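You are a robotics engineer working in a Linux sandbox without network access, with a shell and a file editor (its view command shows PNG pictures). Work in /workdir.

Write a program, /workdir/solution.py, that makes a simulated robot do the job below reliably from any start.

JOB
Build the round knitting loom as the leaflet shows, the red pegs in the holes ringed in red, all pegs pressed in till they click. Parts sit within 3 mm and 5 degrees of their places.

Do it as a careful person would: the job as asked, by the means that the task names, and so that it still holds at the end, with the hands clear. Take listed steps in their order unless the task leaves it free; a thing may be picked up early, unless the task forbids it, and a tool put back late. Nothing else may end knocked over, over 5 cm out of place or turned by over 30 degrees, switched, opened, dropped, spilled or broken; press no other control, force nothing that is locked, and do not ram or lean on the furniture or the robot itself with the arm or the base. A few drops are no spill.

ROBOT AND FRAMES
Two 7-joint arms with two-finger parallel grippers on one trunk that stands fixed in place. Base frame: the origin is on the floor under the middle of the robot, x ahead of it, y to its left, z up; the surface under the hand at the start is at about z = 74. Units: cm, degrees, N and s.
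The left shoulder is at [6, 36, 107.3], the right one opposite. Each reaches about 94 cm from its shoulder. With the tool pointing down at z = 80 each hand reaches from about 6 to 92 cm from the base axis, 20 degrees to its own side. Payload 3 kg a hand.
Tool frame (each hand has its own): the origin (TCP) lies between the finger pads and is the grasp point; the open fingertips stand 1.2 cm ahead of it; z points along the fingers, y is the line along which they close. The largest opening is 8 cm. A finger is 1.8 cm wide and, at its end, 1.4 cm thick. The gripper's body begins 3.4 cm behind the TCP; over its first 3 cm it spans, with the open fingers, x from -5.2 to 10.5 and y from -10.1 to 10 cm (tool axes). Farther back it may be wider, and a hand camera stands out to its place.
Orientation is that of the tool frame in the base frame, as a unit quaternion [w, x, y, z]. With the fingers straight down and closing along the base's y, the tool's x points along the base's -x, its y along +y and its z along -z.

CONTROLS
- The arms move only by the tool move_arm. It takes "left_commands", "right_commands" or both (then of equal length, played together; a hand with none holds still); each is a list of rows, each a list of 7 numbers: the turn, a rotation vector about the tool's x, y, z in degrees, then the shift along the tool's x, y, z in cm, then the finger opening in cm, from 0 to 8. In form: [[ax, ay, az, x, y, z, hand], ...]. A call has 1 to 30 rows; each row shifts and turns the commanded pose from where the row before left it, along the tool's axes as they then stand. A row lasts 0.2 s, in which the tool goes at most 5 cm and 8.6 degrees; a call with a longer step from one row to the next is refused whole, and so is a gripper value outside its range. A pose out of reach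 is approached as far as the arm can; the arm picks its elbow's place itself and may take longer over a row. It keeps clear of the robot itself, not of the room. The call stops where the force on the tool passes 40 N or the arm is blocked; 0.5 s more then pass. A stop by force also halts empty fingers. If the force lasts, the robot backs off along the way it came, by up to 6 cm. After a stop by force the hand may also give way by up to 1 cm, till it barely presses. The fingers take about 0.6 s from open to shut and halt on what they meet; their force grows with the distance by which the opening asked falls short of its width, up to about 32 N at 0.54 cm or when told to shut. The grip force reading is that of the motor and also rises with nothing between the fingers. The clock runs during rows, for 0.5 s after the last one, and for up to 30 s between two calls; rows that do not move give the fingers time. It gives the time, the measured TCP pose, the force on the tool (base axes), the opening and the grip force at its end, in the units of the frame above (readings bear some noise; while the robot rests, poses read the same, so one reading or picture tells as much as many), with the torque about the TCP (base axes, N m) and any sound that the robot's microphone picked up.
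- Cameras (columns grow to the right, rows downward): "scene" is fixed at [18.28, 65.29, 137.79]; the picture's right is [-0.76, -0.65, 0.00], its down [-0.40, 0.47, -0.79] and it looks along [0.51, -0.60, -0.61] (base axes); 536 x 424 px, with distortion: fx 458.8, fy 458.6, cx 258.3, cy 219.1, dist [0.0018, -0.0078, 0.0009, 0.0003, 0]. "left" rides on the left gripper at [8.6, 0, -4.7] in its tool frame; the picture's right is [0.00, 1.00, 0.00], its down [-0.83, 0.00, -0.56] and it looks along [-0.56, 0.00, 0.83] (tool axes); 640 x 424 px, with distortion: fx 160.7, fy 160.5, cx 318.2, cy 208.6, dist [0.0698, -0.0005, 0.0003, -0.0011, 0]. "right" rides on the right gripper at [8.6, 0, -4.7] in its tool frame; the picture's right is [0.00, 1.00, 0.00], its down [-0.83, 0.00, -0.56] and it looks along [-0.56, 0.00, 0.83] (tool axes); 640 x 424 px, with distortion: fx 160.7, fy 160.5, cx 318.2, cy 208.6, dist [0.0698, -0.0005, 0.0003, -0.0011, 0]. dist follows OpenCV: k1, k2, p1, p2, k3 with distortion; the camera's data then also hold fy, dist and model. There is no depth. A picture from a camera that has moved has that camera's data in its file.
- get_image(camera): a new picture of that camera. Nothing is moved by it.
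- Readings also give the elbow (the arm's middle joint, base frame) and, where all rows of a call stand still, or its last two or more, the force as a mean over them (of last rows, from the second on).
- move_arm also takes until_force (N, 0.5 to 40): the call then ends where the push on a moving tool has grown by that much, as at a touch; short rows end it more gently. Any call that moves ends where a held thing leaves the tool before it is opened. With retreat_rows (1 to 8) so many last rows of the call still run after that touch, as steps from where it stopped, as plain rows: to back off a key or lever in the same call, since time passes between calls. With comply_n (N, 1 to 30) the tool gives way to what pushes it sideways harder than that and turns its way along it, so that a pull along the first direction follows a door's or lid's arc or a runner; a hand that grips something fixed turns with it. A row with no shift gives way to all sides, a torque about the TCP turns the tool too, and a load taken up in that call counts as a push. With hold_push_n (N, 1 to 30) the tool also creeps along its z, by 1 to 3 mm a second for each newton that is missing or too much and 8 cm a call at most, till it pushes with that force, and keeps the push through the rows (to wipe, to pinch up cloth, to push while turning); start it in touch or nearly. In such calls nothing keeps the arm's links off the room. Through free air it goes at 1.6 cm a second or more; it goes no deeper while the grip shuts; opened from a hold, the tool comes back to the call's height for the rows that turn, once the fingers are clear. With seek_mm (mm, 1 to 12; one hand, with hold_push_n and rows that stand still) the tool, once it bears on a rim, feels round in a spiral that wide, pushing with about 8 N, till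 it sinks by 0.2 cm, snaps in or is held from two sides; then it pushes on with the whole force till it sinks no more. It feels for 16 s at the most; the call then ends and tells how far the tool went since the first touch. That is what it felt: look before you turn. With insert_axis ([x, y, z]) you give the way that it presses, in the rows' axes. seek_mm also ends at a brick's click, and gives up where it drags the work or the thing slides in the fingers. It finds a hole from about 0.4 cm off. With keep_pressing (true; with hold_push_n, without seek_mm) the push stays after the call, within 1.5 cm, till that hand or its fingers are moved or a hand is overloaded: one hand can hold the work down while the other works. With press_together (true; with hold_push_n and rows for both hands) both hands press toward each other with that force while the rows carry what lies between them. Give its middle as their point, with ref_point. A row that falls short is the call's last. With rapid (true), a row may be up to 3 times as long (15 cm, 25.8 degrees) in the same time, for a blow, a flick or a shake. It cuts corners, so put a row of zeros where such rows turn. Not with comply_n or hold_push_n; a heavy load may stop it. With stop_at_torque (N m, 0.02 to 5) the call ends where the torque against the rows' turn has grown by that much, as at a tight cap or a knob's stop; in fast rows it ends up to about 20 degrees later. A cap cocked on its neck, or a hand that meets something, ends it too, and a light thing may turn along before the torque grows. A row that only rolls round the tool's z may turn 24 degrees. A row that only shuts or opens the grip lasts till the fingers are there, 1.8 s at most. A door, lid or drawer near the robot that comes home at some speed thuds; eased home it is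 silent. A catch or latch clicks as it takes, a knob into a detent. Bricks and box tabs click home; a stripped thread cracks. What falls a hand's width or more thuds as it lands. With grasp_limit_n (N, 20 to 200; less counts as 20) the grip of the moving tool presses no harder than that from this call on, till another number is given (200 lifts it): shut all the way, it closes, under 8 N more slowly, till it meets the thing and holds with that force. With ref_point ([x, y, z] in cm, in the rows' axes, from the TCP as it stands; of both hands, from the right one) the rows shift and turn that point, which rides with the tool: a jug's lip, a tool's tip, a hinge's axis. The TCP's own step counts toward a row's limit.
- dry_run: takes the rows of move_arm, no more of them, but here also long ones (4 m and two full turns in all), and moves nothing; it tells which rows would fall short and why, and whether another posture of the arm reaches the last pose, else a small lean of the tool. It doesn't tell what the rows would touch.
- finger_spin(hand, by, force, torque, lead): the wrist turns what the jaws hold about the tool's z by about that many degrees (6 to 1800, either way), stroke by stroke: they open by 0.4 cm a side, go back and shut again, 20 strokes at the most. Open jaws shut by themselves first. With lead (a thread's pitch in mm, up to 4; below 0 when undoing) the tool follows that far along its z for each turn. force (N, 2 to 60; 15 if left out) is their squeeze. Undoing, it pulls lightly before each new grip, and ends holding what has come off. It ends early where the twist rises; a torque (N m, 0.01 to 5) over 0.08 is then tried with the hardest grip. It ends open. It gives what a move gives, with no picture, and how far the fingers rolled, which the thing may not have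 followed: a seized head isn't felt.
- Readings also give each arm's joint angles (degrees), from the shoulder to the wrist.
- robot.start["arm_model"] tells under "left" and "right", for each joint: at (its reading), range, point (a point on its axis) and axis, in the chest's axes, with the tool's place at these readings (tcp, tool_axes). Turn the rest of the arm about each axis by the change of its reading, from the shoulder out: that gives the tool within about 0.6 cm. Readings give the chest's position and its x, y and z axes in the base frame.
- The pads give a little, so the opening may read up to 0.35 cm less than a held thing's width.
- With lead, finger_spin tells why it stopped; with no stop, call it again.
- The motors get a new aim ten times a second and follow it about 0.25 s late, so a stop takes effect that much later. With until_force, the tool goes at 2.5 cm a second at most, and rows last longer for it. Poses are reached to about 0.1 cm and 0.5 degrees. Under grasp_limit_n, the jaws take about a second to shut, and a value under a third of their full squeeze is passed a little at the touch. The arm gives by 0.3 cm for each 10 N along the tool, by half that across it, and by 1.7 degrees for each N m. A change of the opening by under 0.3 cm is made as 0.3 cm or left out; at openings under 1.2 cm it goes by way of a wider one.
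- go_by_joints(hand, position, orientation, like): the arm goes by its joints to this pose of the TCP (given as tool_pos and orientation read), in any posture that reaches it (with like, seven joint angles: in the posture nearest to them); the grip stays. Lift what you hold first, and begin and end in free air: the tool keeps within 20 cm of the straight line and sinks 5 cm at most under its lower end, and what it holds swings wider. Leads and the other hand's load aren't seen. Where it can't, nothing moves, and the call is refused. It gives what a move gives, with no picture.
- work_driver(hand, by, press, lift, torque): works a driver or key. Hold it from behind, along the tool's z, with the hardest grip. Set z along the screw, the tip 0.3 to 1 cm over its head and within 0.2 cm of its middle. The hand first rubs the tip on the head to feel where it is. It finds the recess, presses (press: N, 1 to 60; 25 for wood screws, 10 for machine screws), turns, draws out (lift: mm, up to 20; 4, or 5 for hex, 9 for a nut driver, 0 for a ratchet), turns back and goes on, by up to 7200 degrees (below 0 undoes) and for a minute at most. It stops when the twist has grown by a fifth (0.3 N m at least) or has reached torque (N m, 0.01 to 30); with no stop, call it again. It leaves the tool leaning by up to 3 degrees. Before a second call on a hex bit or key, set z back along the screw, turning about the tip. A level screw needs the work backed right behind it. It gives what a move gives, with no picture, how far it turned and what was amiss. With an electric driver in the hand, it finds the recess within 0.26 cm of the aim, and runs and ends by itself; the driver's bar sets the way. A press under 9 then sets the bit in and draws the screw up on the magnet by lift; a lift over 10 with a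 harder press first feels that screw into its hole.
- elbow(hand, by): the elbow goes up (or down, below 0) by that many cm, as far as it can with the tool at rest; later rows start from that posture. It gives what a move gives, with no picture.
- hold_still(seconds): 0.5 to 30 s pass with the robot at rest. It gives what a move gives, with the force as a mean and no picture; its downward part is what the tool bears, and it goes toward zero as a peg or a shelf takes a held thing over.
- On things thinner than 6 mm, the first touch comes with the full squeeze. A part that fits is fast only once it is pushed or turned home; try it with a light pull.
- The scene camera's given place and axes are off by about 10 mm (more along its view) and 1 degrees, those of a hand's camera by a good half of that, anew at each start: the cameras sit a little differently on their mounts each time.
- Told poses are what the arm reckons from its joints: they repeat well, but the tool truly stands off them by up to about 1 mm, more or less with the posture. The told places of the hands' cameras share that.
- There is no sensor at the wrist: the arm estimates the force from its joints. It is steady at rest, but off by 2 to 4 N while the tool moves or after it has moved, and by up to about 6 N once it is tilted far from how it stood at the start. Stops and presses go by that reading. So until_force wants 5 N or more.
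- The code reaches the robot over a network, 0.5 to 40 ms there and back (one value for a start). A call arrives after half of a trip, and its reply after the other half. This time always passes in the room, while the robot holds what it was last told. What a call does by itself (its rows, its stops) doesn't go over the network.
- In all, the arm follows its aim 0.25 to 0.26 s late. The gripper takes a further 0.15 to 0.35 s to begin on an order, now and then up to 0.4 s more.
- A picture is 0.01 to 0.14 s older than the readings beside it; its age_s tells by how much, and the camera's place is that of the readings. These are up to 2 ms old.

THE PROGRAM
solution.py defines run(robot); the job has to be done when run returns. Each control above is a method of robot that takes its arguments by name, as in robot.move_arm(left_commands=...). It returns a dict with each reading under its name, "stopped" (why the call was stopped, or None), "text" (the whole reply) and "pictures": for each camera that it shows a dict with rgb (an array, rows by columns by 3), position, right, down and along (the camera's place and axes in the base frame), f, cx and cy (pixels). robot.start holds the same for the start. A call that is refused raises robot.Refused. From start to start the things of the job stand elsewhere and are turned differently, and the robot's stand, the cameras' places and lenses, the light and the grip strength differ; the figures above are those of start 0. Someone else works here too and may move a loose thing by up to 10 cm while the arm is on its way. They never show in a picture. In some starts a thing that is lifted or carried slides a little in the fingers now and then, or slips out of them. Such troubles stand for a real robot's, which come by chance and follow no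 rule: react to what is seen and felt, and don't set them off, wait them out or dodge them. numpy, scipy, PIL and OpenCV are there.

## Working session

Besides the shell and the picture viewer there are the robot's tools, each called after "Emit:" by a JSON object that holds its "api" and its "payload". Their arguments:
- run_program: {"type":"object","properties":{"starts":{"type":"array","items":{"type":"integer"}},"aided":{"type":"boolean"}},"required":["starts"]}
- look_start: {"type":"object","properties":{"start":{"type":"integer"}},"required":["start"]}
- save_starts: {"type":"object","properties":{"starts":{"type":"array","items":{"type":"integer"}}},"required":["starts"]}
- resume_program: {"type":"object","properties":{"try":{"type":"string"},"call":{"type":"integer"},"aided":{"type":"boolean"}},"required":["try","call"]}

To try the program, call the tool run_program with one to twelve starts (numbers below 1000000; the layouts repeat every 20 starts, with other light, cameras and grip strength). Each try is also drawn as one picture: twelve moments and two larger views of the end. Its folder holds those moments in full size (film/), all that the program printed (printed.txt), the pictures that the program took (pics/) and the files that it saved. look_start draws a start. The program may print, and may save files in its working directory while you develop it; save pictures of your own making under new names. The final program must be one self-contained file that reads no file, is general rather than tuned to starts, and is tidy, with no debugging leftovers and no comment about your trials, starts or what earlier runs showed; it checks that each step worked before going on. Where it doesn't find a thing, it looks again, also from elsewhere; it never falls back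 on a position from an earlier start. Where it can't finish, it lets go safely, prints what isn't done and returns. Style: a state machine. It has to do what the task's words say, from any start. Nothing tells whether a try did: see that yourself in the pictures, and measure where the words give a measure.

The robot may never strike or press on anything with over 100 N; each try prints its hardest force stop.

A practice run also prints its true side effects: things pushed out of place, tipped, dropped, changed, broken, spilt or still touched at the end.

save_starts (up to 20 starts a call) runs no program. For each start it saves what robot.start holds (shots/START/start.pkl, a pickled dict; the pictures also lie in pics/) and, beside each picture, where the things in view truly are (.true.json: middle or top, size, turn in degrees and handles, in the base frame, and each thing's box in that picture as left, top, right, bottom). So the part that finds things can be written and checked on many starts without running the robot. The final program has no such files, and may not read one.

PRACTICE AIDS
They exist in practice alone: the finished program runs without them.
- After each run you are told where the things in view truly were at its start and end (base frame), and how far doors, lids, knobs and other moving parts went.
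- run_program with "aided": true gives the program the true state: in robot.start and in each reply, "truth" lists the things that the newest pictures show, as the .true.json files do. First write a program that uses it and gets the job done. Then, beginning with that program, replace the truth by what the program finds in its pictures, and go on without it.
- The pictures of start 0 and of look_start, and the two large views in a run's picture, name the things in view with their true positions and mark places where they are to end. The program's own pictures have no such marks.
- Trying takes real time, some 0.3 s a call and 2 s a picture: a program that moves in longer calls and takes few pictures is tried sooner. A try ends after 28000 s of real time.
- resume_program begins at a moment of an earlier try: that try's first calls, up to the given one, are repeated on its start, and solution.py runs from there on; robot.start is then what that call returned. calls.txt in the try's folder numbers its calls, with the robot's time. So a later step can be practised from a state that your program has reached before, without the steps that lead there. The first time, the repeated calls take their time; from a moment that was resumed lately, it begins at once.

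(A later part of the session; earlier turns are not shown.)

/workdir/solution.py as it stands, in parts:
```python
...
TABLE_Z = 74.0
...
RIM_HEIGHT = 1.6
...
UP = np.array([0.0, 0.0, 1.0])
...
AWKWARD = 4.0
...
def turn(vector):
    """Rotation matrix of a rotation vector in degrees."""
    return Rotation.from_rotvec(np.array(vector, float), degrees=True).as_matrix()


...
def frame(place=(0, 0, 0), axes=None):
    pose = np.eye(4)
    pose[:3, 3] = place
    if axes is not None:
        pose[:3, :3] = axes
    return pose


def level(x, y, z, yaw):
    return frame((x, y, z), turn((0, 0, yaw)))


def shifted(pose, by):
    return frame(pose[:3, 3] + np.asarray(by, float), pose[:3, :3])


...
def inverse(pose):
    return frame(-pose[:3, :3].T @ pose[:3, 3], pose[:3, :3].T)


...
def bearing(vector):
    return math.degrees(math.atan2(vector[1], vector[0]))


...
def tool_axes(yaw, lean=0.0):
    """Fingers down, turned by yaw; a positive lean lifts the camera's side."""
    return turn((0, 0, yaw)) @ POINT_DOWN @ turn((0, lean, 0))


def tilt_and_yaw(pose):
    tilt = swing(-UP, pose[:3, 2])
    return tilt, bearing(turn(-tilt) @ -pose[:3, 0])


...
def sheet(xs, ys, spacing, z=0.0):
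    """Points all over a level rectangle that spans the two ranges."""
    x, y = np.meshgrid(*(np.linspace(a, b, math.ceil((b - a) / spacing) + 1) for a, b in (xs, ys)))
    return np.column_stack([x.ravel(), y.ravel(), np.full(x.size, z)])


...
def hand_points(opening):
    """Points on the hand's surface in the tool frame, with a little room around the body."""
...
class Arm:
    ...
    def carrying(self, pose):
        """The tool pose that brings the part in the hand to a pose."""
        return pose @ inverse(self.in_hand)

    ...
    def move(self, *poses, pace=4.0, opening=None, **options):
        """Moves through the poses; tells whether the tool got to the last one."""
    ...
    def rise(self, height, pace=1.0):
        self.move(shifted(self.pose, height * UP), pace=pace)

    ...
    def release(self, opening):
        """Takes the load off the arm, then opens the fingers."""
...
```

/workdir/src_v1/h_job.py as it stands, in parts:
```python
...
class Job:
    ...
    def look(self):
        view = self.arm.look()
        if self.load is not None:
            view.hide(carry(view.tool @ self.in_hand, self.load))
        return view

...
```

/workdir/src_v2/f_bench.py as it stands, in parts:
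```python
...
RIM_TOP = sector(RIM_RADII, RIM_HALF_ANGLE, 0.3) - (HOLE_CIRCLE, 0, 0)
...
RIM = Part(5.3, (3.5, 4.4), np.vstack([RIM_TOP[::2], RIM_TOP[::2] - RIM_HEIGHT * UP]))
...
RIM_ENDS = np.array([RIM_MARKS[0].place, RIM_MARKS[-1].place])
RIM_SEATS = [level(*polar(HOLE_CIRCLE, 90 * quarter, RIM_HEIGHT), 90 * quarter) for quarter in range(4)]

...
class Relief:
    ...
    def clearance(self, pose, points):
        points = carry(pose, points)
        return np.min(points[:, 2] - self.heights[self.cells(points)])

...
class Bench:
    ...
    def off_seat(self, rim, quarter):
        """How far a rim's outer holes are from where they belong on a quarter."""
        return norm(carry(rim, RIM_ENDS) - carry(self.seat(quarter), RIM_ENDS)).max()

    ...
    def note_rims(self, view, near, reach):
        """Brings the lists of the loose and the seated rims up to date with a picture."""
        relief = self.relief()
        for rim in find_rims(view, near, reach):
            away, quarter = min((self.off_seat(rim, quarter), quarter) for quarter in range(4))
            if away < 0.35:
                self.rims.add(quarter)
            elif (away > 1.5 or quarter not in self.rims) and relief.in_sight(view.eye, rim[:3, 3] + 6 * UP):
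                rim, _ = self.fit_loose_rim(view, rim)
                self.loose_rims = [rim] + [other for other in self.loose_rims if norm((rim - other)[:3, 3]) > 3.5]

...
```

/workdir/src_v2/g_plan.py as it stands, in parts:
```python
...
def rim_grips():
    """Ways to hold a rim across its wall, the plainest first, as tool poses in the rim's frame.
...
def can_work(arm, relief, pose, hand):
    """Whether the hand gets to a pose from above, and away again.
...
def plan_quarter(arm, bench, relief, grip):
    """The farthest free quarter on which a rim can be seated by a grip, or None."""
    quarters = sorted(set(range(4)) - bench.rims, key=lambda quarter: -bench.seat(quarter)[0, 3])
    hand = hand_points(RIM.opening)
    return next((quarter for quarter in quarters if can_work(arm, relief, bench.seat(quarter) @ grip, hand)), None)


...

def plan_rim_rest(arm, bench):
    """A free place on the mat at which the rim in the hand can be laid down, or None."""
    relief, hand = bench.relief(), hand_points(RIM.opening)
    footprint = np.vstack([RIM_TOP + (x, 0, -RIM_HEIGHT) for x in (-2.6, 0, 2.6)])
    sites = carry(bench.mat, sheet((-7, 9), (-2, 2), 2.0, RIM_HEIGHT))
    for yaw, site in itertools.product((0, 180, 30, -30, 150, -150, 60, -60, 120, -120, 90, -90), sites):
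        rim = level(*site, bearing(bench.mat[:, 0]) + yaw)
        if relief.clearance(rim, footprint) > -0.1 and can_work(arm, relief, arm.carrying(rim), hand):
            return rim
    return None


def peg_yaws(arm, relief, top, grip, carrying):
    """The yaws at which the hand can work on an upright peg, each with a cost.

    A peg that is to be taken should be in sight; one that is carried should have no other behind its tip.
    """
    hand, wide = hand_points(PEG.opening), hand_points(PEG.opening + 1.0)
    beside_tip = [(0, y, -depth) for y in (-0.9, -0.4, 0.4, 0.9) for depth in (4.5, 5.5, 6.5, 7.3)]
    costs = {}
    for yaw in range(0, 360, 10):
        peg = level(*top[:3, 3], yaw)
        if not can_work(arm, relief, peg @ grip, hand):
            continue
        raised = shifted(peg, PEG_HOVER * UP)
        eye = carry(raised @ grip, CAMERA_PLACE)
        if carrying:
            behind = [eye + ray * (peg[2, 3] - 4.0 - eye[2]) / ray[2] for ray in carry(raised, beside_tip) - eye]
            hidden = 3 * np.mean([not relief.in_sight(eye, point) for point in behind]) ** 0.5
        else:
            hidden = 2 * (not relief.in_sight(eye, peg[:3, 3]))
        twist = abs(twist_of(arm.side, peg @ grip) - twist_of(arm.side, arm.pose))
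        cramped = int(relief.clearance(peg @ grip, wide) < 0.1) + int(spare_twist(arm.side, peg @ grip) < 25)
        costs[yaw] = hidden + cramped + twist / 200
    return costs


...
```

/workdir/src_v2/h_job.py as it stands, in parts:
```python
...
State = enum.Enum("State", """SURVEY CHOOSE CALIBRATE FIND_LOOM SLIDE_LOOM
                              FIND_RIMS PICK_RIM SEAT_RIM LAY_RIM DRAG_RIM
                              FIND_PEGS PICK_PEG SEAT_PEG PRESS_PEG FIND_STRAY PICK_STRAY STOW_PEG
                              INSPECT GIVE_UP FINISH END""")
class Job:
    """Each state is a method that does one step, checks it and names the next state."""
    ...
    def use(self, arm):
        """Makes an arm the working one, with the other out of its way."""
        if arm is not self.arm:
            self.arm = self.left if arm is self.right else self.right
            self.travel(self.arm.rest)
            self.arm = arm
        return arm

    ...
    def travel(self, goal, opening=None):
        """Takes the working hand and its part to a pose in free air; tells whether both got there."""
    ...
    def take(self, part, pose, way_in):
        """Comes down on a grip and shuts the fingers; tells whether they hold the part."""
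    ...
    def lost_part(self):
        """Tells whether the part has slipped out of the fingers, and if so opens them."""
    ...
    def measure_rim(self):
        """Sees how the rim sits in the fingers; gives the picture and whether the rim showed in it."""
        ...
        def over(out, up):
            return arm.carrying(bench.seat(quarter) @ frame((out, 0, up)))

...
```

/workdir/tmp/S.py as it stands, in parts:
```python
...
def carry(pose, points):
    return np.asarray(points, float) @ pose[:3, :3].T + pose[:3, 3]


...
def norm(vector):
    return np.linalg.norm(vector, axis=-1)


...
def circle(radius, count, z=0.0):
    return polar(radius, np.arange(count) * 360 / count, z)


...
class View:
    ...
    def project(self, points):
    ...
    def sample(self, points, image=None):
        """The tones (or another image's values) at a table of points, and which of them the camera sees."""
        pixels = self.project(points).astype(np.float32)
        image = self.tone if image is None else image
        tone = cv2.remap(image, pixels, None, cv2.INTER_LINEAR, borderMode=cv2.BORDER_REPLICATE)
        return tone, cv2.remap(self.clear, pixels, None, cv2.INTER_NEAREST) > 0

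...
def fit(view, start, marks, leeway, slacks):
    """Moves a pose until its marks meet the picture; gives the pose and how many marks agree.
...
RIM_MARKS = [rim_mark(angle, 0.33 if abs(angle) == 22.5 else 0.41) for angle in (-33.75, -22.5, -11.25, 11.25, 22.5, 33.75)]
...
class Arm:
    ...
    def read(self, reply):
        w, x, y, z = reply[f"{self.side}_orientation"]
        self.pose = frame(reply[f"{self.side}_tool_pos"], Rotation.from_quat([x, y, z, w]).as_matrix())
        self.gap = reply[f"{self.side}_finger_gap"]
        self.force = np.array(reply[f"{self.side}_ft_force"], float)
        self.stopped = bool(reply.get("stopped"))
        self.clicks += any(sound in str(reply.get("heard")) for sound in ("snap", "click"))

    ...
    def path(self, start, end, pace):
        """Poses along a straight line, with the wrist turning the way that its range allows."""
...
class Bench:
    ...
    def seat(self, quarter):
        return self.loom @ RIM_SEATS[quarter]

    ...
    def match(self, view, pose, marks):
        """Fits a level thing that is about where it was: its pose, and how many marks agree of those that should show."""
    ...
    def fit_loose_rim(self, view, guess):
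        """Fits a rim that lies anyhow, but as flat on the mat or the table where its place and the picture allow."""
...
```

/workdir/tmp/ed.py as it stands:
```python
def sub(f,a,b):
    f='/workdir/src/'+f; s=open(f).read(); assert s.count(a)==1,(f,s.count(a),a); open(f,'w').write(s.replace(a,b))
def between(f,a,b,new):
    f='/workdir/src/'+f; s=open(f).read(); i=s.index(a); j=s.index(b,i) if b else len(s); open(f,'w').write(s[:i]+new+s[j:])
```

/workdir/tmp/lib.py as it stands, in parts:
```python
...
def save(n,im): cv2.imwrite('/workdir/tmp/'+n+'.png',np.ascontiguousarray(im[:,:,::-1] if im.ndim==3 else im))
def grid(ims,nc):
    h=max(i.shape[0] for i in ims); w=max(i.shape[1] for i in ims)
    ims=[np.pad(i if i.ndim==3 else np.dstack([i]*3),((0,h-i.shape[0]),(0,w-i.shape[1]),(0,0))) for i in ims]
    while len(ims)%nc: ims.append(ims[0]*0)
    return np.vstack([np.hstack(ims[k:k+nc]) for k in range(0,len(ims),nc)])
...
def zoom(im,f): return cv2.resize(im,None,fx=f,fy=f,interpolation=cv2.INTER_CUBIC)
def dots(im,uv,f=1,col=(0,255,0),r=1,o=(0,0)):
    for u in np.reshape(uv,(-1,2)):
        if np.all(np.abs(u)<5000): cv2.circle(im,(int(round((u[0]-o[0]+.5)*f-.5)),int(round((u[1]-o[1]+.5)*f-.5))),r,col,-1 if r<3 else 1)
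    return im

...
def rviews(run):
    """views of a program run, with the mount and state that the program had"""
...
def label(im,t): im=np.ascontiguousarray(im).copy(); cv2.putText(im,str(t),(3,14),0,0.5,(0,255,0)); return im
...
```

```bash
cd /workdir && sed -n 331,600p src/h_job.py
```

```text
            return State.FIND_RIMS
        arm.rise(3.0)
        return State.SEAT_RIM

    def seat_rim(self):
        """Lowers the rim in the hand onto its two dowels."""
        arm, bench = self.arm, self.bench
        quarter = plan_quarter(arm, bench, bench.relief(), inverse(arm.in_hand))
        if quarter is None:
            return State.LAY_RIM

        def over(out, up):
            return arm.carrying(bench.seat(quarter) @ frame((out, 0, up)))

        for up, in_place in ((9.0, bench.follow_loom), (3.2, lambda view: not bench.loom_is_gone(view))):
            if not self.travel(over(0.5, up)):
                return State.FIND_RIMS if self.lost_part() else State.SEAT_RIM
            if not in_place(self.measure_rim()[0]):
                self.loom_lost = True
                return State.LAY_RIM
        out = 0.3 if bench.rims & {(quarter - 1) % 4, (quarter + 1) % 4} else 0.0
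        arm.move(over(out, 2.2), over(out, 1.4), over(0, 1.4), over(0, -0.3), pace=0.3, until_force=18)
        print('   rim height', round(arm.height_over(bench.seat(quarter)), 2), arm.force, np.round((inverse(bench.seat(quarter)) @ arm.pose @ arm.in_hand)[:2, 3], 2))  #D
        if arm.height_over(bench.seat(quarter)) > 0.5:
            arm.seek()
            print('   rim sought', round(arm.height_over(bench.seat(quarter)), 2), arm.force, np.round((inverse(bench.seat(quarter)) @ arm.pose @ arm.in_hand)[:2, 3], 2))  #D
        if arm.height_over(bench.seat(quarter)) > 0.6:
            arm.rise(3.0)
            return State.SEAT_RIM
        self.let_go(9.0)
        view = arm.look()
        bench.rims.add(quarter)
        self.loom_lost = not bench.follow_loom(view)
        rim, agreeing = fit(view, bench.seat(quarter), RIM_MARKS, (0.3, 0.3, 0.3, 1, 1, 2), (0.6, 0.3))
        print('   rim seated', agreeing, np.round((inverse(bench.seat(quarter)) @ rim)[:3, 3], 2), round(bench.off_seat(rim, quarter), 2))  #D
        if self.loom_lost or agreeing < 4 or bench.off_seat(rim, quarter) > 0.35:
            bench.rims.remove(quarter)
        return State.CHOOSE

    def lay_rim(self):
        """Lays the rim in the hand on the mat, and keeps it low on the way."""
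        arm, bench = self.arm, self.bench
        rest = plan_rim_rest(arm, bench)
        if rest is None:
            return State.GIVE_UP
        if not self.travel(arm.carrying(shifted(rest, 1.6 * UP))):
            return State.FIND_RIMS if self.lost_part() else State.LAY_RIM
        self.measure_rim()
        arm.move(arm.carrying(shifted(rest, -0.5 * UP)), pace=0.5, until_force=7)
        bench.loose_rims.append(rest)
        self.let_go(6.0)
        return State.CHOOSE

    def drag_rim(self):
        """Draws a rim that offers no good grip toward the mat, with the shut fingertips on its top."""
        arm, bench = self.arm, self.bench
        noted = bench.loose_rims[self.visits[State.DRAG_RIM] % len(bench.loose_rims)]
        pose = plan_drag(arm, bench, noted)
        if pose is None or not self.travel(shifted(pose, 4 * UP), 0.0):
            return State.FIND_RIMS
        rim, agreeing = bench.fit_loose_rim(arm.look(), noted)
        print('   drag', agreeing, np.round(rim[:3, 3], 1), np.round(pose[:3, 3], 1), np.round(pose[:3, 2], 2))  #D
        if agreeing >= 3:
            arm.move(shifted(pose, (rim - noted)[:3, 3] - UP), pace=0.4, until_force=7)
            way = (bench.mat - rim)[:3, 3] * (1, 1, 0)
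            if arm.stopped:
                pressing = shifted(arm.pose, -0.2 * UP)
                arm.move(pressing, shifted(pressing, way * min(1.0, 5.0 / norm(way))), pace=0.7)
                print('   dragged', np.round(arm.pose[:3, 3], 1), arm.force)  #D
            arm.rise(4.0)
        return State.FIND_RIMS

    # ------------------------------------------------------------ states: the pegs

    def find_pegs(self):
        """Finds the holder, and which of its places hold a peg of which colour."""
        self.use(self.right)
        bench, holder, stock = self.bench, None, {}
        bench.forget_stock()
        for turned in (0, 70, -70):
            centre = bench.holder[:3, 3]
            view = self.look_at(centre, 23, 2, turned + self.swerve(State.FIND_PEGS) / 2)
            if view and holder is None:
                holder = find_holder(view, centre, 13)
            if view and holder is not None:
                seen = {place: head_colour(view, holder, top) for place, top in enumerate(HOLDER_PLACES)}
                stock.update({place: colour for place, colour in seen.items() if colour})
                if len(stock) + len(bench.pegs) >= 16:
                    break
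        print('   pegs', ''.join(stock.get(place, '-')[0] for place in range(16)))  #D
        if holder is None:
            return State.FIND_PEGS
        bench.holder, bench.stock = holder, stock
        return State.CHOOSE

    def pick_peg(self):
        """Draws a peg of the colour that is due out of the holder."""
        arm, bench = self.use(self.right), self.bench
        plan = plan_peg(arm, bench, self.colour)
        if plan is None:
            return State.FIND_PEGS
        place, yaw, grip = plan
        if not self.travel(shifted(bench.in_holder(place, yaw) @ grip, PEG_HOVER * UP), PEG.opening):
            return State.FIND_PEGS
        view = arm.look()
        if not bench.follow_holder(view) or head_colour(view, bench.holder, HOLDER_PLACES[place]) not in (self.colour, None):
            return State.FIND_PEGS
        peg = bench.in_holder(place, yaw)
        if not self.take(PEG, peg @ grip, 3.8 * UP):
            return State.FIND_PEGS
        del bench.stock[place]
        arm.in_hand = inverse(arm.pose) @ peg
        arm.in_hand[1, 3] = 0.0
        arm.move(shifted(peg @ grip, 3 * UP), pace=1.0)
        return State.SEAT_PEG

    def seat_peg(self):
        """Puts the peg in the hand into its hole and presses it till it clicks."""
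        arm, bench = self.arm, self.bench
        hole = bench.next_hole(self.colour)
        yaws = peg_yaws(arm, bench.relief(), bench.in_loom(hole), inverse(arm.in_hand), True)
        if not yaws or self.visits[State.SEAT_PEG] % 4 == 0:
            return State.STOW_PEG
        yaw = min(yaws, key=yaws.get)
        if not self.travel(arm.carrying(shifted(bench.in_loom(hole, yaw), PEG_HOVER * UP))):
            return State.FIND_PEGS if self.lost_part() else State.SEAT_PEG
        if not bench.follow_loom(self.measure_peg()):
            return State.FIND_LOOM
        home, clicks = bench.in_loom(hole, yaw), arm.clicks
        if not self.enter(home):
            return State.SEAT_PEG
        down = shifted(arm.aim, -arm.height_over(home) * UP)
        for beyond in (0.6, 1.5):
            if arm.clicks == clicks:
                arm.move(shifted(down, -beyond * UP), pace=0.3, until_force=24)
                print('   pressed', hole, round(arm.height_over(home), 2), arm.force, arm.clicks - clicks)  #D
        bench.pegs.add(hole)
        if arm.clicks > clicks:
            bench.clicked.add(hole)
        self.let_go(4.5)
        return State.CHOOSE

    def press_peg(self):
        """Presses a peg that has not clicked, with the shut fingers on its head."""
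        arm, bench = self.use(self.right), self.bench
        hole = min(bench.pegs - bench.clicked, key=lambda hole: self.presses[hole])
        grip = frame(1.2 * UP, tool_axes(0))
        yaws = peg_yaws(arm, bench.relief(), bench.in_loom(hole), shifted(grip, 0.3 * UP), False)
        yaw = min(yaws, key=yaws.get, default=0.0)
        if not self.travel(shifted(bench.in_loom(hole, yaw) @ grip, 6 * UP), 0.0):
            return State.PRESS_PEG
        if not bench.follow_loom(arm.look()):
            return State.FIND_LOOM
        touching, clicks = bench.in_loom(hole, yaw) @ grip, arm.clicks
        arm.move(shifted(touching, 2.8 * UP), shifted(touching, -1.0 * UP), pace=0.3, until_force=28)
        print('   pressed head', hole, round((arm.pose - touching)[2, 3], 2), arm.force, arm.clicks - clicks)  #D
        self.presses[hole] += 1
        if arm.clicks > clicks:
            bench.clicked.add(hole)
        elif (arm.pose - touching)[2, 3] < -0.6:
            bench.pegs.remove(hole)
            del self.presses[hole]
        arm.move(shifted(touching, 4 * UP), pace=2.0)
        return State.CHOOSE

    def find_stray(self):
        """Looks for the pegs that have fallen, at each place from three sides."""
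        self.use(self.right)
        bench = self.bench
        bench.strays, self.searched = [], True
        for place in self.places_around(bench.holder[:3, 3], bench.loom[:3, 3]):
            views = [self.look_at(place, 19, 9, turned + self.swerve(State.FIND_STRAY) / 2) for turned in (-65, 0, 65)]
            views = [view for view in views if view]
            if any(bench.loom_is_gone(view) for view in views):
                return State.FIND_LOOM
            bench.note_strays(views, place)
            if len(bench.strays) + len(bench.stock) + len(bench.pegs) >= 16:
                return State.CHOOSE
        return State.FIND_PEGS

    def pick_stray(self):
        """Takes a fallen peg, with whichever hand can also stand it in the holder."""
        stray, arm, grip = self.stray_plan()
        self.use(arm)
        pose = stray.pose @ grip
        arrived = self.travel(shifted(pose, 5 * UP), PEG.opening)
        self.bench.strays = [other for other in self.bench.strays if other is not stray]
        self.colour, self.spill, self.searched = stray.colour, pose[:3, 3], False
        if not arrived or not self.take(PEG, pose, 2.5 * UP):
            return State.CHOOSE
        arm.in_hand = inverse(grip)
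        arm.rise(3.0)
        return State.STOW_PEG

    def stow_peg(self):
        """Stands the peg in the hand in the holder, to take it again by a plain grip."""
        arm, bench = self.arm, self.bench
        plan = plan_stow(arm, bench, inverse(arm.in_hand))
        if plan is None:
            return State.GIVE_UP
        print('   stow', plan)  #D
        if not self.travel(arm.carrying(shifted(bench.in_holder(*plan), PEG_HOVER * UP))):
            return State.FIND_PEGS if self.lost_part() else State.STOW_PEG
        bench.follow_holder(self.measure_peg())
        if not self.enter(bench.in_holder(*plan)):
            return State.STOW_PEG
        self.let_go(6.0)
        return State.FIND_PEGS

    # ------------------------------------------------------------ states: the end

    def inspect(self):
        """Checks from above that every hole has a peg of its colour."""
        bench, unseen = self.bench, set(range(16))
        for turned in (-50, 50, 0):
            view = self.look_at(bench.loom[:3, 3], 22, 6, turned + self.swerve(State.INSPECT) / 2)
            if not view or not bench.follow_loom(view):
                return State.FIND_LOOM
            unseen -= {hole for hole in unseen if head_colour(view, bench.loom, LOOM_PLACES[hole]) == colour_for(hole)}
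            print('   inspect', unseen)  #D
            if not unseen:
                return State.FINISH
        bench.clicked -= unseen
        return State.CHOOSE

    def give_up(self):
        """Puts down what is still in the hand."""
        arm = self.arm
        if arm.part is RIM:
            self.lay_rim()
        elif arm.part is PEG:
            self.stow_peg()
        if arm.part:
            over_mat = self.bench.mat[:3, 3] + 10 * UP
            self.travel(frame(over_mat if arm is self.left else self.bench.loom[:3, 3] + 14 * UP, arm.pose[:3, :3]))
            arm.move(frame((*arm.pose[:2, 3], TABLE_Z), arm.pose[:3, :3]), pace=0.5, until_force=7)
            self.let_go(8.0)
        return State.FINISH

    def finish(self):
        """Takes the hand clear."""
        self.travel(self.arm.rest)
        return State.END


def run(robot):
    Job(robot).run()
```

```bash
cd /workdir && cat tmp/lib.py tmp/ed.py dev/build.sh dev/rec.py dev/hook*.py; ls; ls runs 2>/dev/null | tail -5
```

```text
import sys, pickle, glob, json, numpy as np, cv2, importlib.util, os
np.set_printoptions(precision=2,suppress=True,linewidth=200)
src=''.join(open(f).read() for f in sorted(glob.glob('/workdir/src/*.py')))
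open('/workdir/tmp/S.py','w').write(src)
sys.path.insert(0,'/workdir/tmp')
import S
from S import *
def save(n,im): cv2.imwrite('/workdir/tmp/'+n+'.png',np.ascontiguousarray(im[:,:,::-1] if im.ndim==3 else im))
def grid(ims,nc):
    h=max(i.shape[0] for i in ims); w=max(i.shape[1] for i in ims)
    ims=[np.pad(i if i.ndim==3 else np.dstack([i]*3),((0,h-i.shape[0]),(0,w-i.shape[1]),(0,0))) for i in ims]
    while len(ims)%nc: ims.append(ims[0]*0)
    return np.vstack([np.hstack(ims[k:k+nc]) for k in range(0,len(ims),nc)])
def loadrec(d):
    L=pickle.load(open(f'/workdir/runs/{d}/rec.pkl','rb'))
    for n,kw,r in L:
        for c,p in (r.get('pictures') or {}).items(): p['rgb']=cv2.imdecode(p['rgb'],1)
    return L
def views(d):
    L=loadrec(d); out=[]; last=L[0][2]; tt={h:table_tone(View(last['pictures'][h],last[h+'_tool_pos'],8.0,np.zeros(6))) for h in ('left','right')}
    for i,(n,kw,r) in enumerate(L):
        if n=='get_image':
            h=kw['camera']
            if h=='scene': continue
            v=mkview(r['pictures'][h],last[h+'_tool_pos'],last[h+'_finger_gap'],np.zeros(6),tt[h]); v.side=h; v.truth=r.get('truth'); v.call=i; v.pic=r['pictures'][h]
            out.append(v)
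        elif 't' in r: last=r
    return out
def startview(s,h):
    d=pickle.load(open(f'/workdir/shots/{s}/start.pkl','rb'))
    v=mkview(d['pictures'][h],d[h+'_tool_pos'],8.0,np.zeros(6),table_tone(View(d['pictures'][h],d[h+'_tool_pos'],8.0,np.zeros(6)))); v.side=h; v.pic=d['pictures'][h]
    th={}
    for c in ('scene','left','right'):
        for t in json.load(open(f'/workdir/shots/{s}/pics/000_{c}.true.json'))['things']: th[(t['name'],tuple(t['centre']))]=t
    v.truth=list(th.values())
    return v
def named(v,n): return [t for t in v.truth if t['name']==n]
def true_rim(t):
    a=t['yaw']+90; return level(*(np.array(t['centre'])-polar(7.54,a,-0.8)),a)
def zoom(im,f): return cv2.resize(im,None,fx=f,fy=f,interpolation=cv2.INTER_CUBIC)
def dots(im,uv,f=1,col=(0,255,0),r=1,o=(0,0)):
    for u in np.reshape(uv,(-1,2)):
        if np.all(np.abs(u)<5000): cv2.circle(im,(int(round((u[0]-o[0]+.5)*f-.5)),int(round((u[1]-o[1]+.5)*f-.5))),r,col,-1 if r<3 else 1)
    return im

def mkview(p,pos,gap,mount,tt):
    v=View(p,pos,gap,mount,tt); v.rgb=np.ascontiguousarray(p['rgb'][...,:3]); v.args=(p,pos,gap); v.tt=tt; return v
def withmount(v,m):
    w=mkview(*v.args,m,v.tt)
    for k in ('side','truth','call','pic'): setattr(w,k,getattr(v,k,None))
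    return w
def rect(v,pose,half,cell):
    return cv2.remap(v.rgb,v.project(carry(pose,square_grid(half,cell))).astype(np.float32),None,cv2.INTER_LINEAR)
def g8(a): return np.uint8(np.clip(a,0,1)*255)
def calviews(run):
    f=f'/workdir/runs/{run}/mounts.pkl'
    V=views(run)
    if not os.path.exists(f):
        M={}
        for h,idx in (('left',(2,3,4)),('right',(7,8,9))):
            c=find_ring(V[idx[0]],np.array([65,5,0.]),25); yaw=0; P=[]
            for i in idx: P.append(sight_ring(V[i],c,yaw)); yaw=bearing(P[0][:,0])
            M[h]=calibrate([V[i] for i in idx],P)
        pickle.dump(M,open(f,'wb'))
    M=pickle.load(open(f,'rb'))
    return [withmount(v,M[v.side][0]) for v in V],M
def ruled(im,c,half,cell,step=5):
    im=im.copy()
    for k in range(-200,200,step):
        p=int(round((k-c[0]+half)/cell)); q=int(round((k-c[1]+half)/cell))
        cv2.line(im,(p,0),(p,6),(0,255,0)); cv2.line(im,(0,q),(6,q),(0,255,0))
        if k%10==0: cv2.putText(im,str(k),(p-8,18),0,0.35,(0,255,0)); cv2.putText(im,str(k),(8,q+4),0,0.35,(0,255,0))
    return im
def rviews(run):
    """views of a program run, with the mount and state that the program had"""
    L=loadrec(run); out={}; last=L[0][2]
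    for i,(n,kw,r) in enumerate(L):
        if n=='get_image' and 'state' in r:
            h=kw['camera']; st=r['state']
            v=mkview(r['pictures'][h],last[h+'_tool_pos'],last[h+'_finger_gap'],st['mount'],st['tone']); v.side=h; v.truth=r.get('truth') or []; v.call=i; v.st=st; v.gap=last[h+'_finger_gap']
            v.bench=Bench(); vars(v.bench).update(st['bench']); v.bench.strays=[Stray(*x) for x in v.bench.strays]; out[i]=v
        elif 't' in r: last=r
    return out
def label(im,t): im=np.ascontiguousarray(im).copy(); cv2.putText(im,str(t),(3,14),0,0.5,(0,255,0)); return im
def events(run):
    """jumps of things in the truth between calls"""
    L=loadrec(run); prev=None
    for i,(n,kw,r) in enumerate(L):
        T=r.get('truth')
        if not T: continue
        cur=[(t['name'],np.array(t['centre']),t['yaw'],t['tilt']) for t in T]
        if prev is not None:
            hands=[np.array(last[h+'_tool_pos']) for h in ('left','right')]+[np.array(r[h+'_tool_pos']) for h in ('left','right') if 't' in r]
            for nme,c,y,tl in cur:
                d=min([(norm(c-q[1]),k) for k,q in enumerate(prev) if q[0]==nme] or [(99,0)])
                if d[0]>0.8 and min(norm(c-h) for h in hands)>4.5: print(run,i,nme,c,y,tl,'nearest before',prev[d[1]][1:])
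        prev=cur
        if 't' in r: last=r
def nudges(run,limit=4):
    L=pickle.load(open(f'/workdir/runs/{run}/rec.pkl','rb')); known=[]; n0=0; last=L[0][2]
    for i,(n,kw,r) in enumerate(L):
        prev=last
        if 't' in r: last=r
        T=r.get('truth')
        if not T: continue
        cur=[(t['name'],np.array(t['centre']),t['yaw'],t['tilt']) for t in T]
        hands=[np.array(q[h+'_tool_pos']) for h in ('left','right') for q in (prev,last) if q[h+'_grasp_force']>5]
        for nme,c,y,tl in cur:
            same=[(norm(c-q[1]),k) for k,q in enumerate(known) if q[0]==nme]
            if i and same and min(same)[0]>0.8 and all(norm(c-h)>19 for h in hands) and n0<limit and (nme!='loom peg' or tl>5 or c[2]<78.0 and i>3):
                n0+=1; print(run,i,nme,c,y,tl,'was',known[min(same)[1]][1:])
        known=cur+[q for q in known if all(norm(q[1]-c[1])>0.5 for c in cur) and all(norm(q[1]-h)>7 for h in hands)]
def track(run,name,a,b):
    L=pickle.load(open(f'/workdir/runs/{run}/rec.pkl','rb'))
    for i,(n,kw,r) in enumerate(L):
        if a<=i<=b: print(i,n[:4],[(t['centre'],t['yaw'],t['tilt']) for t in r.get('truth') or [] if t['name']==name][:4],[r.get(h+'_tool_pos') for h in ('left','right') if h+'_commands' in kw],[r.get(h+'_ft_force') for h in ('left','right') if h+'_commands' in kw])
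def sub(f,a,b):
    f='/workdir/src/'+f; s=open(f).read(); assert s.count(a)==1,(f,s.count(a),a); open(f,'w').write(s.replace(a,b))
def between(f,a,b,new):
    f='/workdir/src/'+f; s=open(f).read(); i=s.index(a); j=s.index(b,i) if b else len(s); open(f,'w').write(s[:i]+new+s[j:])
#!/bin/bash
cd /workdir
if [ "$1" = final ]; then cat src/*.py | grep -v '  #D$' > solution.py
elif [ "$1" = drop ]; then (cat src/*.py dev/rec.py; echo "DROP_RIMS, DROP_PEGS = $2, $3"; cat dev/hook.py) > solution.py
else cat src/*.py dev/rec.py > solution.py; fi
python -m py_compile solution.py && wc -l solution.py


# ---- development recorder (not part of the final program)
import pickle, zlib, traceback
class Rec:
    def __init__(s, robot):
        s._r = robot; s.Refused = robot.Refused; s.start = robot.start; s.log = [('start', {}, robot.start)]
    def __getattr__(s, name):
        f = getattr(s._r, name)
        def call(**kw):
            r = f(**kw)
            s.log.append((name, kw, r))
            return r
        return call
_run = run
def run(robot):
    rec = Rec(robot)
    import builtins, io
    buf = io.StringIO(); old = builtins.print
    def myprint(*a, **k): old('%4d' % (len(rec.log) - 1), *a, file=buf)
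    globals()['print'] = myprint
    try:
        _run(rec)
    except Exception:
        old(traceback.format_exc()[-900:]); myprint(traceback.format_exc())
    finally:
        open('trace.txt', 'w').write(buf.getvalue()); old(buf.getvalue().splitlines()[-1])
        out = []
        for n, kw, r in rec.log:
            r = dict(r)
            if r.get('pictures'):
                r['pictures'] = {c: dict(p, rgb=cv2.imencode('.png', np.ascontiguousarray(p['rgb']))[1]) for c, p in r['pictures'].items()}
            out.append((n, kw, r))
        pickle.dump(out, open('rec.pkl', 'wb'))
_Job = Job
class Job(_Job):
    def __init__(s, robot):
        super().__init__(robot); global JOB; JOB = s
_look = Arm.look
def _logged_look(arm):
    v = _look(arm)
    b = JOB.bench
    import copy
    arm.robot.log[-1][2]['state'] = dict(mount=arm.mount.copy(), tone=arm.table_tone, bench=copy.deepcopy(dict(vars(b), strays=[tuple(x) for x in b.strays])), in_hand=arm.in_hand, load=arm.part is not None)
    return v
Arm.look = _logged_look


# ---- practice hook: lets go of the carried part on the way, to exercise the recovery states
import random
_send = Arm.send
HOOK = dict(count=collections.Counter(), rng=None)
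def _dropping_send(arm, rows, **options):
    if HOOK['rng'] is None:
        HOOK['rng'] = rng = random.Random(int(arm.robot.start['pictures']['scene']['rgb'].astype(int).sum()))
        HOOK['at'] = {'rim': rng.sample(range(4), 1) if DROP_RIMS else [], 'peg': rng.sample(range(16), DROP_PEGS)}
    import inspect as _i
    callers = [f.function for f in _i.stack(0)[1:4]]
    if arm.part and callers[:2] == ['move', 'travel'] and callers[2] in ('seat_peg', 'seat_rim') and len(rows) > 4:
        kind = 'rim' if arm.part is RIM else 'peg'
        n = len(JOB.bench.rims) if kind == 'rim' else len(JOB.bench.pegs)
        if n in HOOK['at'][kind]:
            HOOK['at'][kind].remove(n)
            k = HOOK['rng'].randint(1, len(rows) - 1)
            lead = [[*map(float, row), 0.0] for row in rows[:k]]
            lead[-1][-1] = arm.gap + 1.2
            for first in range(0, len(lead), 30):
                arm.robot.move_arm(**{f"{arm.side}_commands": lead[first:first + 30]})
            arm.read(arm.robot.move_arm(**{f"{arm.side}_commands": [[0.0] * 7]}))
            arm.stopped, arm.aim = True, arm.pose
            print('   HOOK dropped', kind, k, '/', len(rows), np.round(arm.pose[:3, 3], 1))
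            return False
    return _send(arm, rows, **options)
Arm.send = _dropping_send
if not DROP_PEGS:
    Job.find_pegs = lambda self: State.FINISH


# ---- practice hook: moves the loom away in the middle of the peg phase
_site, _choose, H2 = loom_site, Job.choose, dict(k=None, due=False, done=False)
def loom_site(bench):
    if H2['due']:
        H2['due'] = False
        print('   HOOK shove at', len(bench.pegs))
        return bench.loom[:3, 3] + (6.0, 7.0, 0)
    return _site(bench)
def _shoving_choose(job):
    if H2['k'] is None:
        H2['k'] = 2 + int(job.robot.start['pictures']['scene']['rgb'].astype(int).sum()) % 10
    if len(job.bench.pegs) == H2['k'] and not H2['done'] and not job.arm.part:
        H2['done'] = H2['due'] = True
        job.sited.clear()
    return _choose(job)
Job.choose = _shoving_choose
__pycache__
dev
pics
runs
shots
solution.py
src
src_v1
src_v2
start0
tmp
019_start162
020_start163
020_start167
020_start169
020_start175
```

```bash
cd /workdir && cat > tmp/t_red.py <<'E'
from lib import *
import re
out={'hover':[], 'seated':[]}
def vals(view,rim):
    places = carry(rim, RIM_MARKS[0].place + np.array([circle(0.8, 12), circle(1.45, 12)]))
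    t,seen=view.sample(places)
    return (*np.median(t[..., 0], axis=1), seen[0].mean())
for d in sorted(sum((glob.glob('/workdir/runs/'+g) for g in sys.argv[1:]),[])):
    run=os.path.basename(d)
    tr=open(d+'/trace.txt').read().splitlines()
    V=rviews(run)
    for l in tr:
        m=re.match(r'\s*(\d+)\s+rim (at|seated) (\d+)',l)
        if not m or int(m[3])<4: continue
        v=V.get(int(m[1]))
        if v is None: continue
        if m[2]=='at':
            noted=min(v.bench.loose_rims,key=lambda r:norm((r-v.tool)[:2,3]))
            rim,a=v.bench.fit_loose_rim(v,noted); out['hover'].append((*vals(v,rim),run,v.call))
        else:
            q=min(range(4),key=lambda q:norm((v.bench.seat(q)-v.tool)[:2,3]))
            rim,a=fit(v,v.bench.seat(q),RIM_MARKS,(0.3,0.3,0.3,1,1,2),(0.6,0.3)); out['seated'].append((*vals(v,rim),run,v.call))
for k,L in out.items():
    L.sort(key=lambda e:e[0]-max(e[1]+0.1,0.1)); print(k,len(L))
    for e in L[:6]+L[-1:]: print('  ',np.round(e[:3],2),e[3:])
E
cd tmp && time python t_red.py '016_*' '017_*' '019_*' '020_*' | grep -v '^   \(follow\|rim\)'
```

```text
hover 190
   [-0.11 -0.08  1.  ] ('017_start127', 113)
   [-0.1  -0.09  1.  ] ('017_start127', 99)
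   [ 0.29 -0.13  1.  ] ('017_start118', 66)
   [ 0.3  -0.14  1.  ] ('017_start117', 38)
   [ 0.34 -0.13  1.  ] ('019_start158', 39)
   [ 0.35 -0.08  1.  ] ('019_start153', 50)
   [1.31 0.02 1.  ] ('016_start104', 72)
seated 149
   [ 0.06 -0.1   1.  ] ('016_start104', 86)
   [ 0.13 -0.03  1.  ] ('017_start115', 54)
   [ 0.19 -0.07  1.  ] ('016_start104', 38)
   [ 0.37 -0.1   1.  ] ('016_start103', 112)
   [ 0.42 -0.12  1.  ] ('016_start106', 68)
   [ 0.43 -0.08  1.  ] ('016_start107', 46)
   [ 1.17 -0.04  1.  ] ('019_start149', 62)
real	0m36.023s
user	0m34.548s
sys	0m1.552s
```

```bash
cd /workdir/tmp && cat > t_red2.py <<'E'
from lib import *
ims=[]
for run,c,kind in (('017_start127',113,0),('017_start127',99,0),('017_start118',66,0),('016_start104',86,1),('017_start115',54,1),('016_start104',38,1)):
    v=rviews(run)[c]
    if kind==0:
        noted=min(v.bench.loose_rims,key=lambda r:norm((r-v.tool)[:2,3])); rim,a=v.bench.fit_loose_rim(v,noted)
    else:
        q=min(range(4),key=lambda q:norm((v.bench.seat(q)-v.tool)[:2,3])); rim,a=fit(v,v.bench.seat(q),RIM_MARKS,(0.3,0.3,0.3,1,1,2),(0.6,0.3))
    p=v.project(carry(rim,RIM_MARKS[0].place)); o=np.clip(p.astype(int)-(45,35),0,(550,354))
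    im=zoom(v.rgb[o[1]:o[1]+70,o[0]:o[0]+90],4); dots(im,v.project(carry(rim,RIM_MARKS[0].place+circle(.8,12))),4,o=o)
    ims.append(label(im,f'{run} {c} {a}'))
save('a',grid(ims,3))
E
python t_red2.py
```

```text
(no output)
```

View /workdir/tmp/a.png

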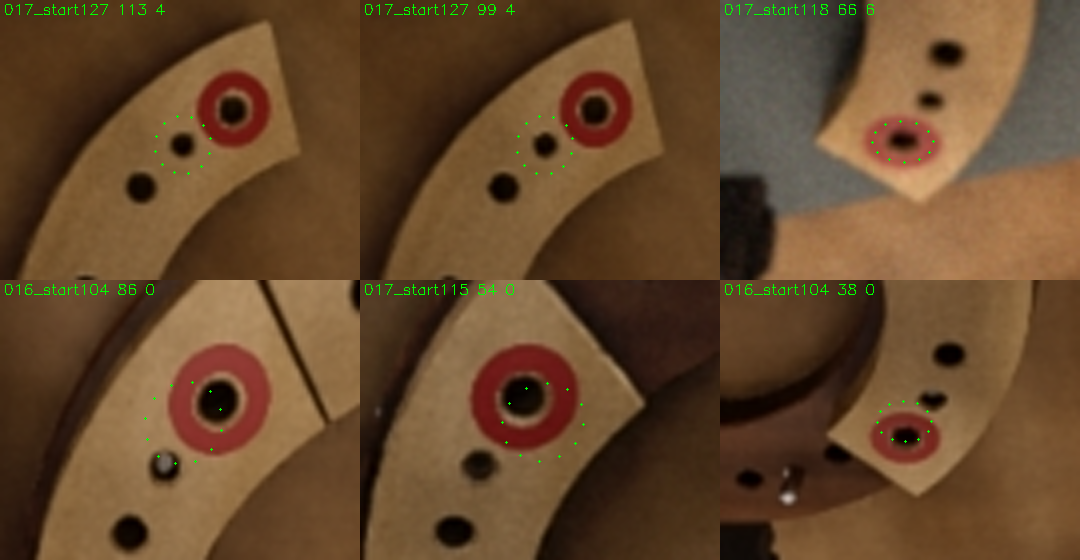

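```bash
cd /workdir/tmp && cat > e1.py <<'E'
from ed import *
sub('f_bench.py','''RIM_SEATS = [''','''OTHER_FACE = frame(-RIM_HEIGHT * UP, turn((180, 0, 0)))
RIM_SEATS = [''')
sub('f_bench.py','''            if away < 0.35:
                self.rims.add(quarter)''','''            if away < 0.35 and red_side_up(view, rim):
                self.rims.add(quarter)''')
between('g_plan.py','def plan_rim_rest','def peg_yaws','''def plan_handover(giver, taker, bench):
    """A pose that shows the underside of the rim in one hand to the other hand, and a grip for that, or None."""
    relief, hand, held = bench.relief(), hand_points(RIM.opening), inverse(giver.in_hand)
    axes = tool_axes(-90, 90) @ tool_axes(tilt_and_yaw(held)[1]).T
    shown = frame((bench.edge + 13, 0, TABLE_Z + 19), axes) @ OTHER_FACE
    taken = carry(OTHER_FACE, held[:3, 3])
    grips = [grip.settled for grip in rim_grips()
             if grip.cost < AWKWARD and norm((grip.settled[:3, 3] - taken)[:2]) > 4.0
             and (shown @ grip.settled)[2, 0] > 0.5 and can_work(taker, relief, shown @ grip.settled, hand)]
    if not grips or not can_work(giver, relief, shown @ OTHER_FACE @ held, hand):
        return None
    return shown, next((grip for grip in grips if plan_quarter(taker, bench, relief, grip) is not None), grips[0])


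def plan_rim_rest(arm, bench):
    """A free place, on the mat or else on the table, at which the rim in the hand can be laid down, or None."""
    relief, hand = bench.relief(), hand_points(RIM.opening)
    footprint = np.vstack([RIM_TOP + (x, 0, -RIM_HEIGHT) for x in (-2.6, 0, 2.6)])
    on_mat = carry(bench.mat, sheet((-7, 9), (-2, 2), 2.0, RIM_HEIGHT))
    on_table = sheet((bench.edge + 9, bench.edge + 33), (24, -12), 3.0, TABLE_Z + RIM_HEIGHT)
    for sites in (on_mat, on_table):
        for yaw, site in itertools.product((0, 180, 30, -30, 150, -150, 60, -60, 120, -120, 90, -90), sites):
            rim = level(*site, bearing(bench.mat[:, 0]) + yaw)
            if relief.clearance(rim, footprint) > -0.1 and can_work(arm, relief, arm.carrying(rim), hand):
                return rim
    return None


''')
sub('g_plan.py','(24, -12), 3.0','(-12, 24), 3.0')
sub('h_job.py','FIND_RIMS PICK_RIM SEAT_RIM LAY_RIM DRAG_RIM','FIND_RIMS PICK_RIM TURN_RIM SEAT_RIM LAY_RIM DRAG_RIM')
sub('h_job.py','''        arm.rise(3.0)
        return State.SEAT_RIM

    def seat_rim(self):''','''        arm.rise(3.0)
        return State.SEAT_RIM if red_side_up(view, rim) else State.TURN_RIM

    def turn_rim(self):
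        """Passes a rim that lay upside down to the right hand, which takes it by its red side."""
        giver, taker = self.left, self.right
        plan = plan_handover(giver, taker, self.bench)
        if plan is None or not self.travel(giver.carrying(plan[0] @ OTHER_FACE)):
            return State.FIND_RIMS if self.lost_part() else State.LAY_RIM
        self.measure_rim()
        rim, grip = giver.pose @ giver.in_hand @ OTHER_FACE, plan[1]
        self.arm, agreeing = taker, 0
        if self.travel(shifted(rim @ grip, 6.5 * rim[:3, 2]), RIM.opening):
            view = taker.look()
            rim, agreeing = fit(view, rim, RIM_MARKS, (0.3, 0.3, 0.3, 2, 2, 2), (0.8, 0.45, 0.3))
            print('   handover', agreeing, red_side_up(view, rim), np.round((inverse(giver.pose @ giver.in_hand @ OTHER_FACE) @ rim)[:3, 3], 2), np.round(grip[:3, 3], 1))  #D
            if agreeing >= 5 and red_side_up(view, rim) and self.take(RIM, rim @ grip, 2.6 * rim[:3, 2]):
                taker.in_hand = inverse(grip)
                giver.release(RIM.opening)
                giver.move(shifted(giver.pose, -8 * rim[:3, 2]), pace=2.0)
                self.arm = giver
                self.use(taker)
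                return State.SEAT_RIM
        self.use(giver)
        return State.LAY_RIM

    def seat_rim(self):''')
sub('h_job.py','''        """Lowers the rim in the hand onto its two dowels."""''','''        """Carries the rim in the hand low to its quarter, lifts it for a look and lowers it onto its two dowels."""''')
sub('h_job.py','''        for up, in_place in ((9.0''','''        self.travel(over(0.5, 3.2))
        for up, in_place in ((9.0''')
sub('h_job.py','''        if self.loom_lost or agreeing < 4 or bench.off_seat(rim, quarter) > 0.35:''','''        if self.loom_lost or agreeing < 4 or bench.off_seat(rim, quarter) > 0.35 or not red_side_up(view, rim):''')
sub('h_job.py','''        """Lays the rim in the hand on the mat, and keeps it low on the way."""''','''        """Lays the rim in the hand down, and keeps it low on the way."""''')
sub('h_job.py','''        """Draws a rim that offers no good grip toward the mat, with the shut fingertips on its top."""
        arm, bench = self.arm, self.bench''','''        """Draws a rim that offers no good grip toward the mat, with the shut fingertips on its top."""
        arm, bench = self.use(self.left), self.bench''')
E
python e1.py
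cat > ../dev/hook3.py <<'E'


# ---- practice hook: treats one upright rim as upside down (so that it is laid down turned over), then recovers for real
H3 = dict(k=None, stage=0)
_red, _seat_rim = red_side_up, Job.seat_rim
def red_side_up(view, rim):
    import inspect as _i
    caller = _i.stack(0)[1].function
    if H3['k'] is None:
        H3['k'] = int(JOB.robot.start['pictures']['scene']['rgb'].astype(int).sum()) % 4
    if caller == 'pick_rim' and H3['stage'] == 0 and len(JOB.bench.rims) == H3['k']:
        H3['stage'] = 1
        print('   HOOK turning over')
        return False
    if caller == 'turn_rim' and H3['stage'] == 1:
        return True
    return _red(view, rim)
def _laying_seat_rim(job):
    if H3['stage'] == 1:
        H3['stage'] = 2
        if H3['k'] % 2:
            return State.LAY_RIM
    return _seat_rim(job)
Job.seat_rim = _laying_seat_rim
Job.find_pegs = lambda self: State.FINISH
E
cd .. && cat src/*.py dev/rec.py dev/hook3.py > solution.py && python -m py_compile solution.py; cat tmp/tr.sh tmp/seq.sh
```

```text
#!/bin/bash
# usage: tr.sh run from to [pattern to drop]
awk -v a=${2:-0} -v b=${3:-9999} '$1>=a && $1<=b' /workdir/runs/$1/trace.txt | grep -vE "${4:-CHOOSE| rim [0-9]+ }" | sed 's/  */ /g; s/(left hand): //; s/(right hand): //; s/the force on the tool changed by as much as was as/force/' | cut -c1-150
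#!/bin/bash
# state sequence of runs
for d in /workdir/runs/$1; do echo -n "$(basename $d): "; grep -E '^ *[0-9]+ [A-Z_]+$|HOOK|LOST|REFUSED|Traceback|sought|tight route' $d/trace.txt | awk '{print ($2=="rim"?"rim-"$3:$2) "@" $1}' | grep -v CHOOSE | tr '\n' ' ' | sed -E 's/(PICK_PEG@[0-9]+ SEAT_PEG@[0-9]+ )+/P* /g; s/(PICK_RIM@[0-9]+ SEAT_RIM@[0-9]+ )+/R* /g; s/^SURVEY@0 CALIBRATE@[0-9]+ (SLIDE_LOOM@[0-9]+ )+CALIBRATE@[0-9]+ FIND_RIMS@[0-9]+ /.. /; s/R\* (SLIDE_LOOM@[0-9]+ )+FIND_PEGS@[0-9]+ /R* .. /; s/INSPECT@[0-9]+ FINISH@[0-9]+/end/'; tail -1 $d/trace.txt; done
```

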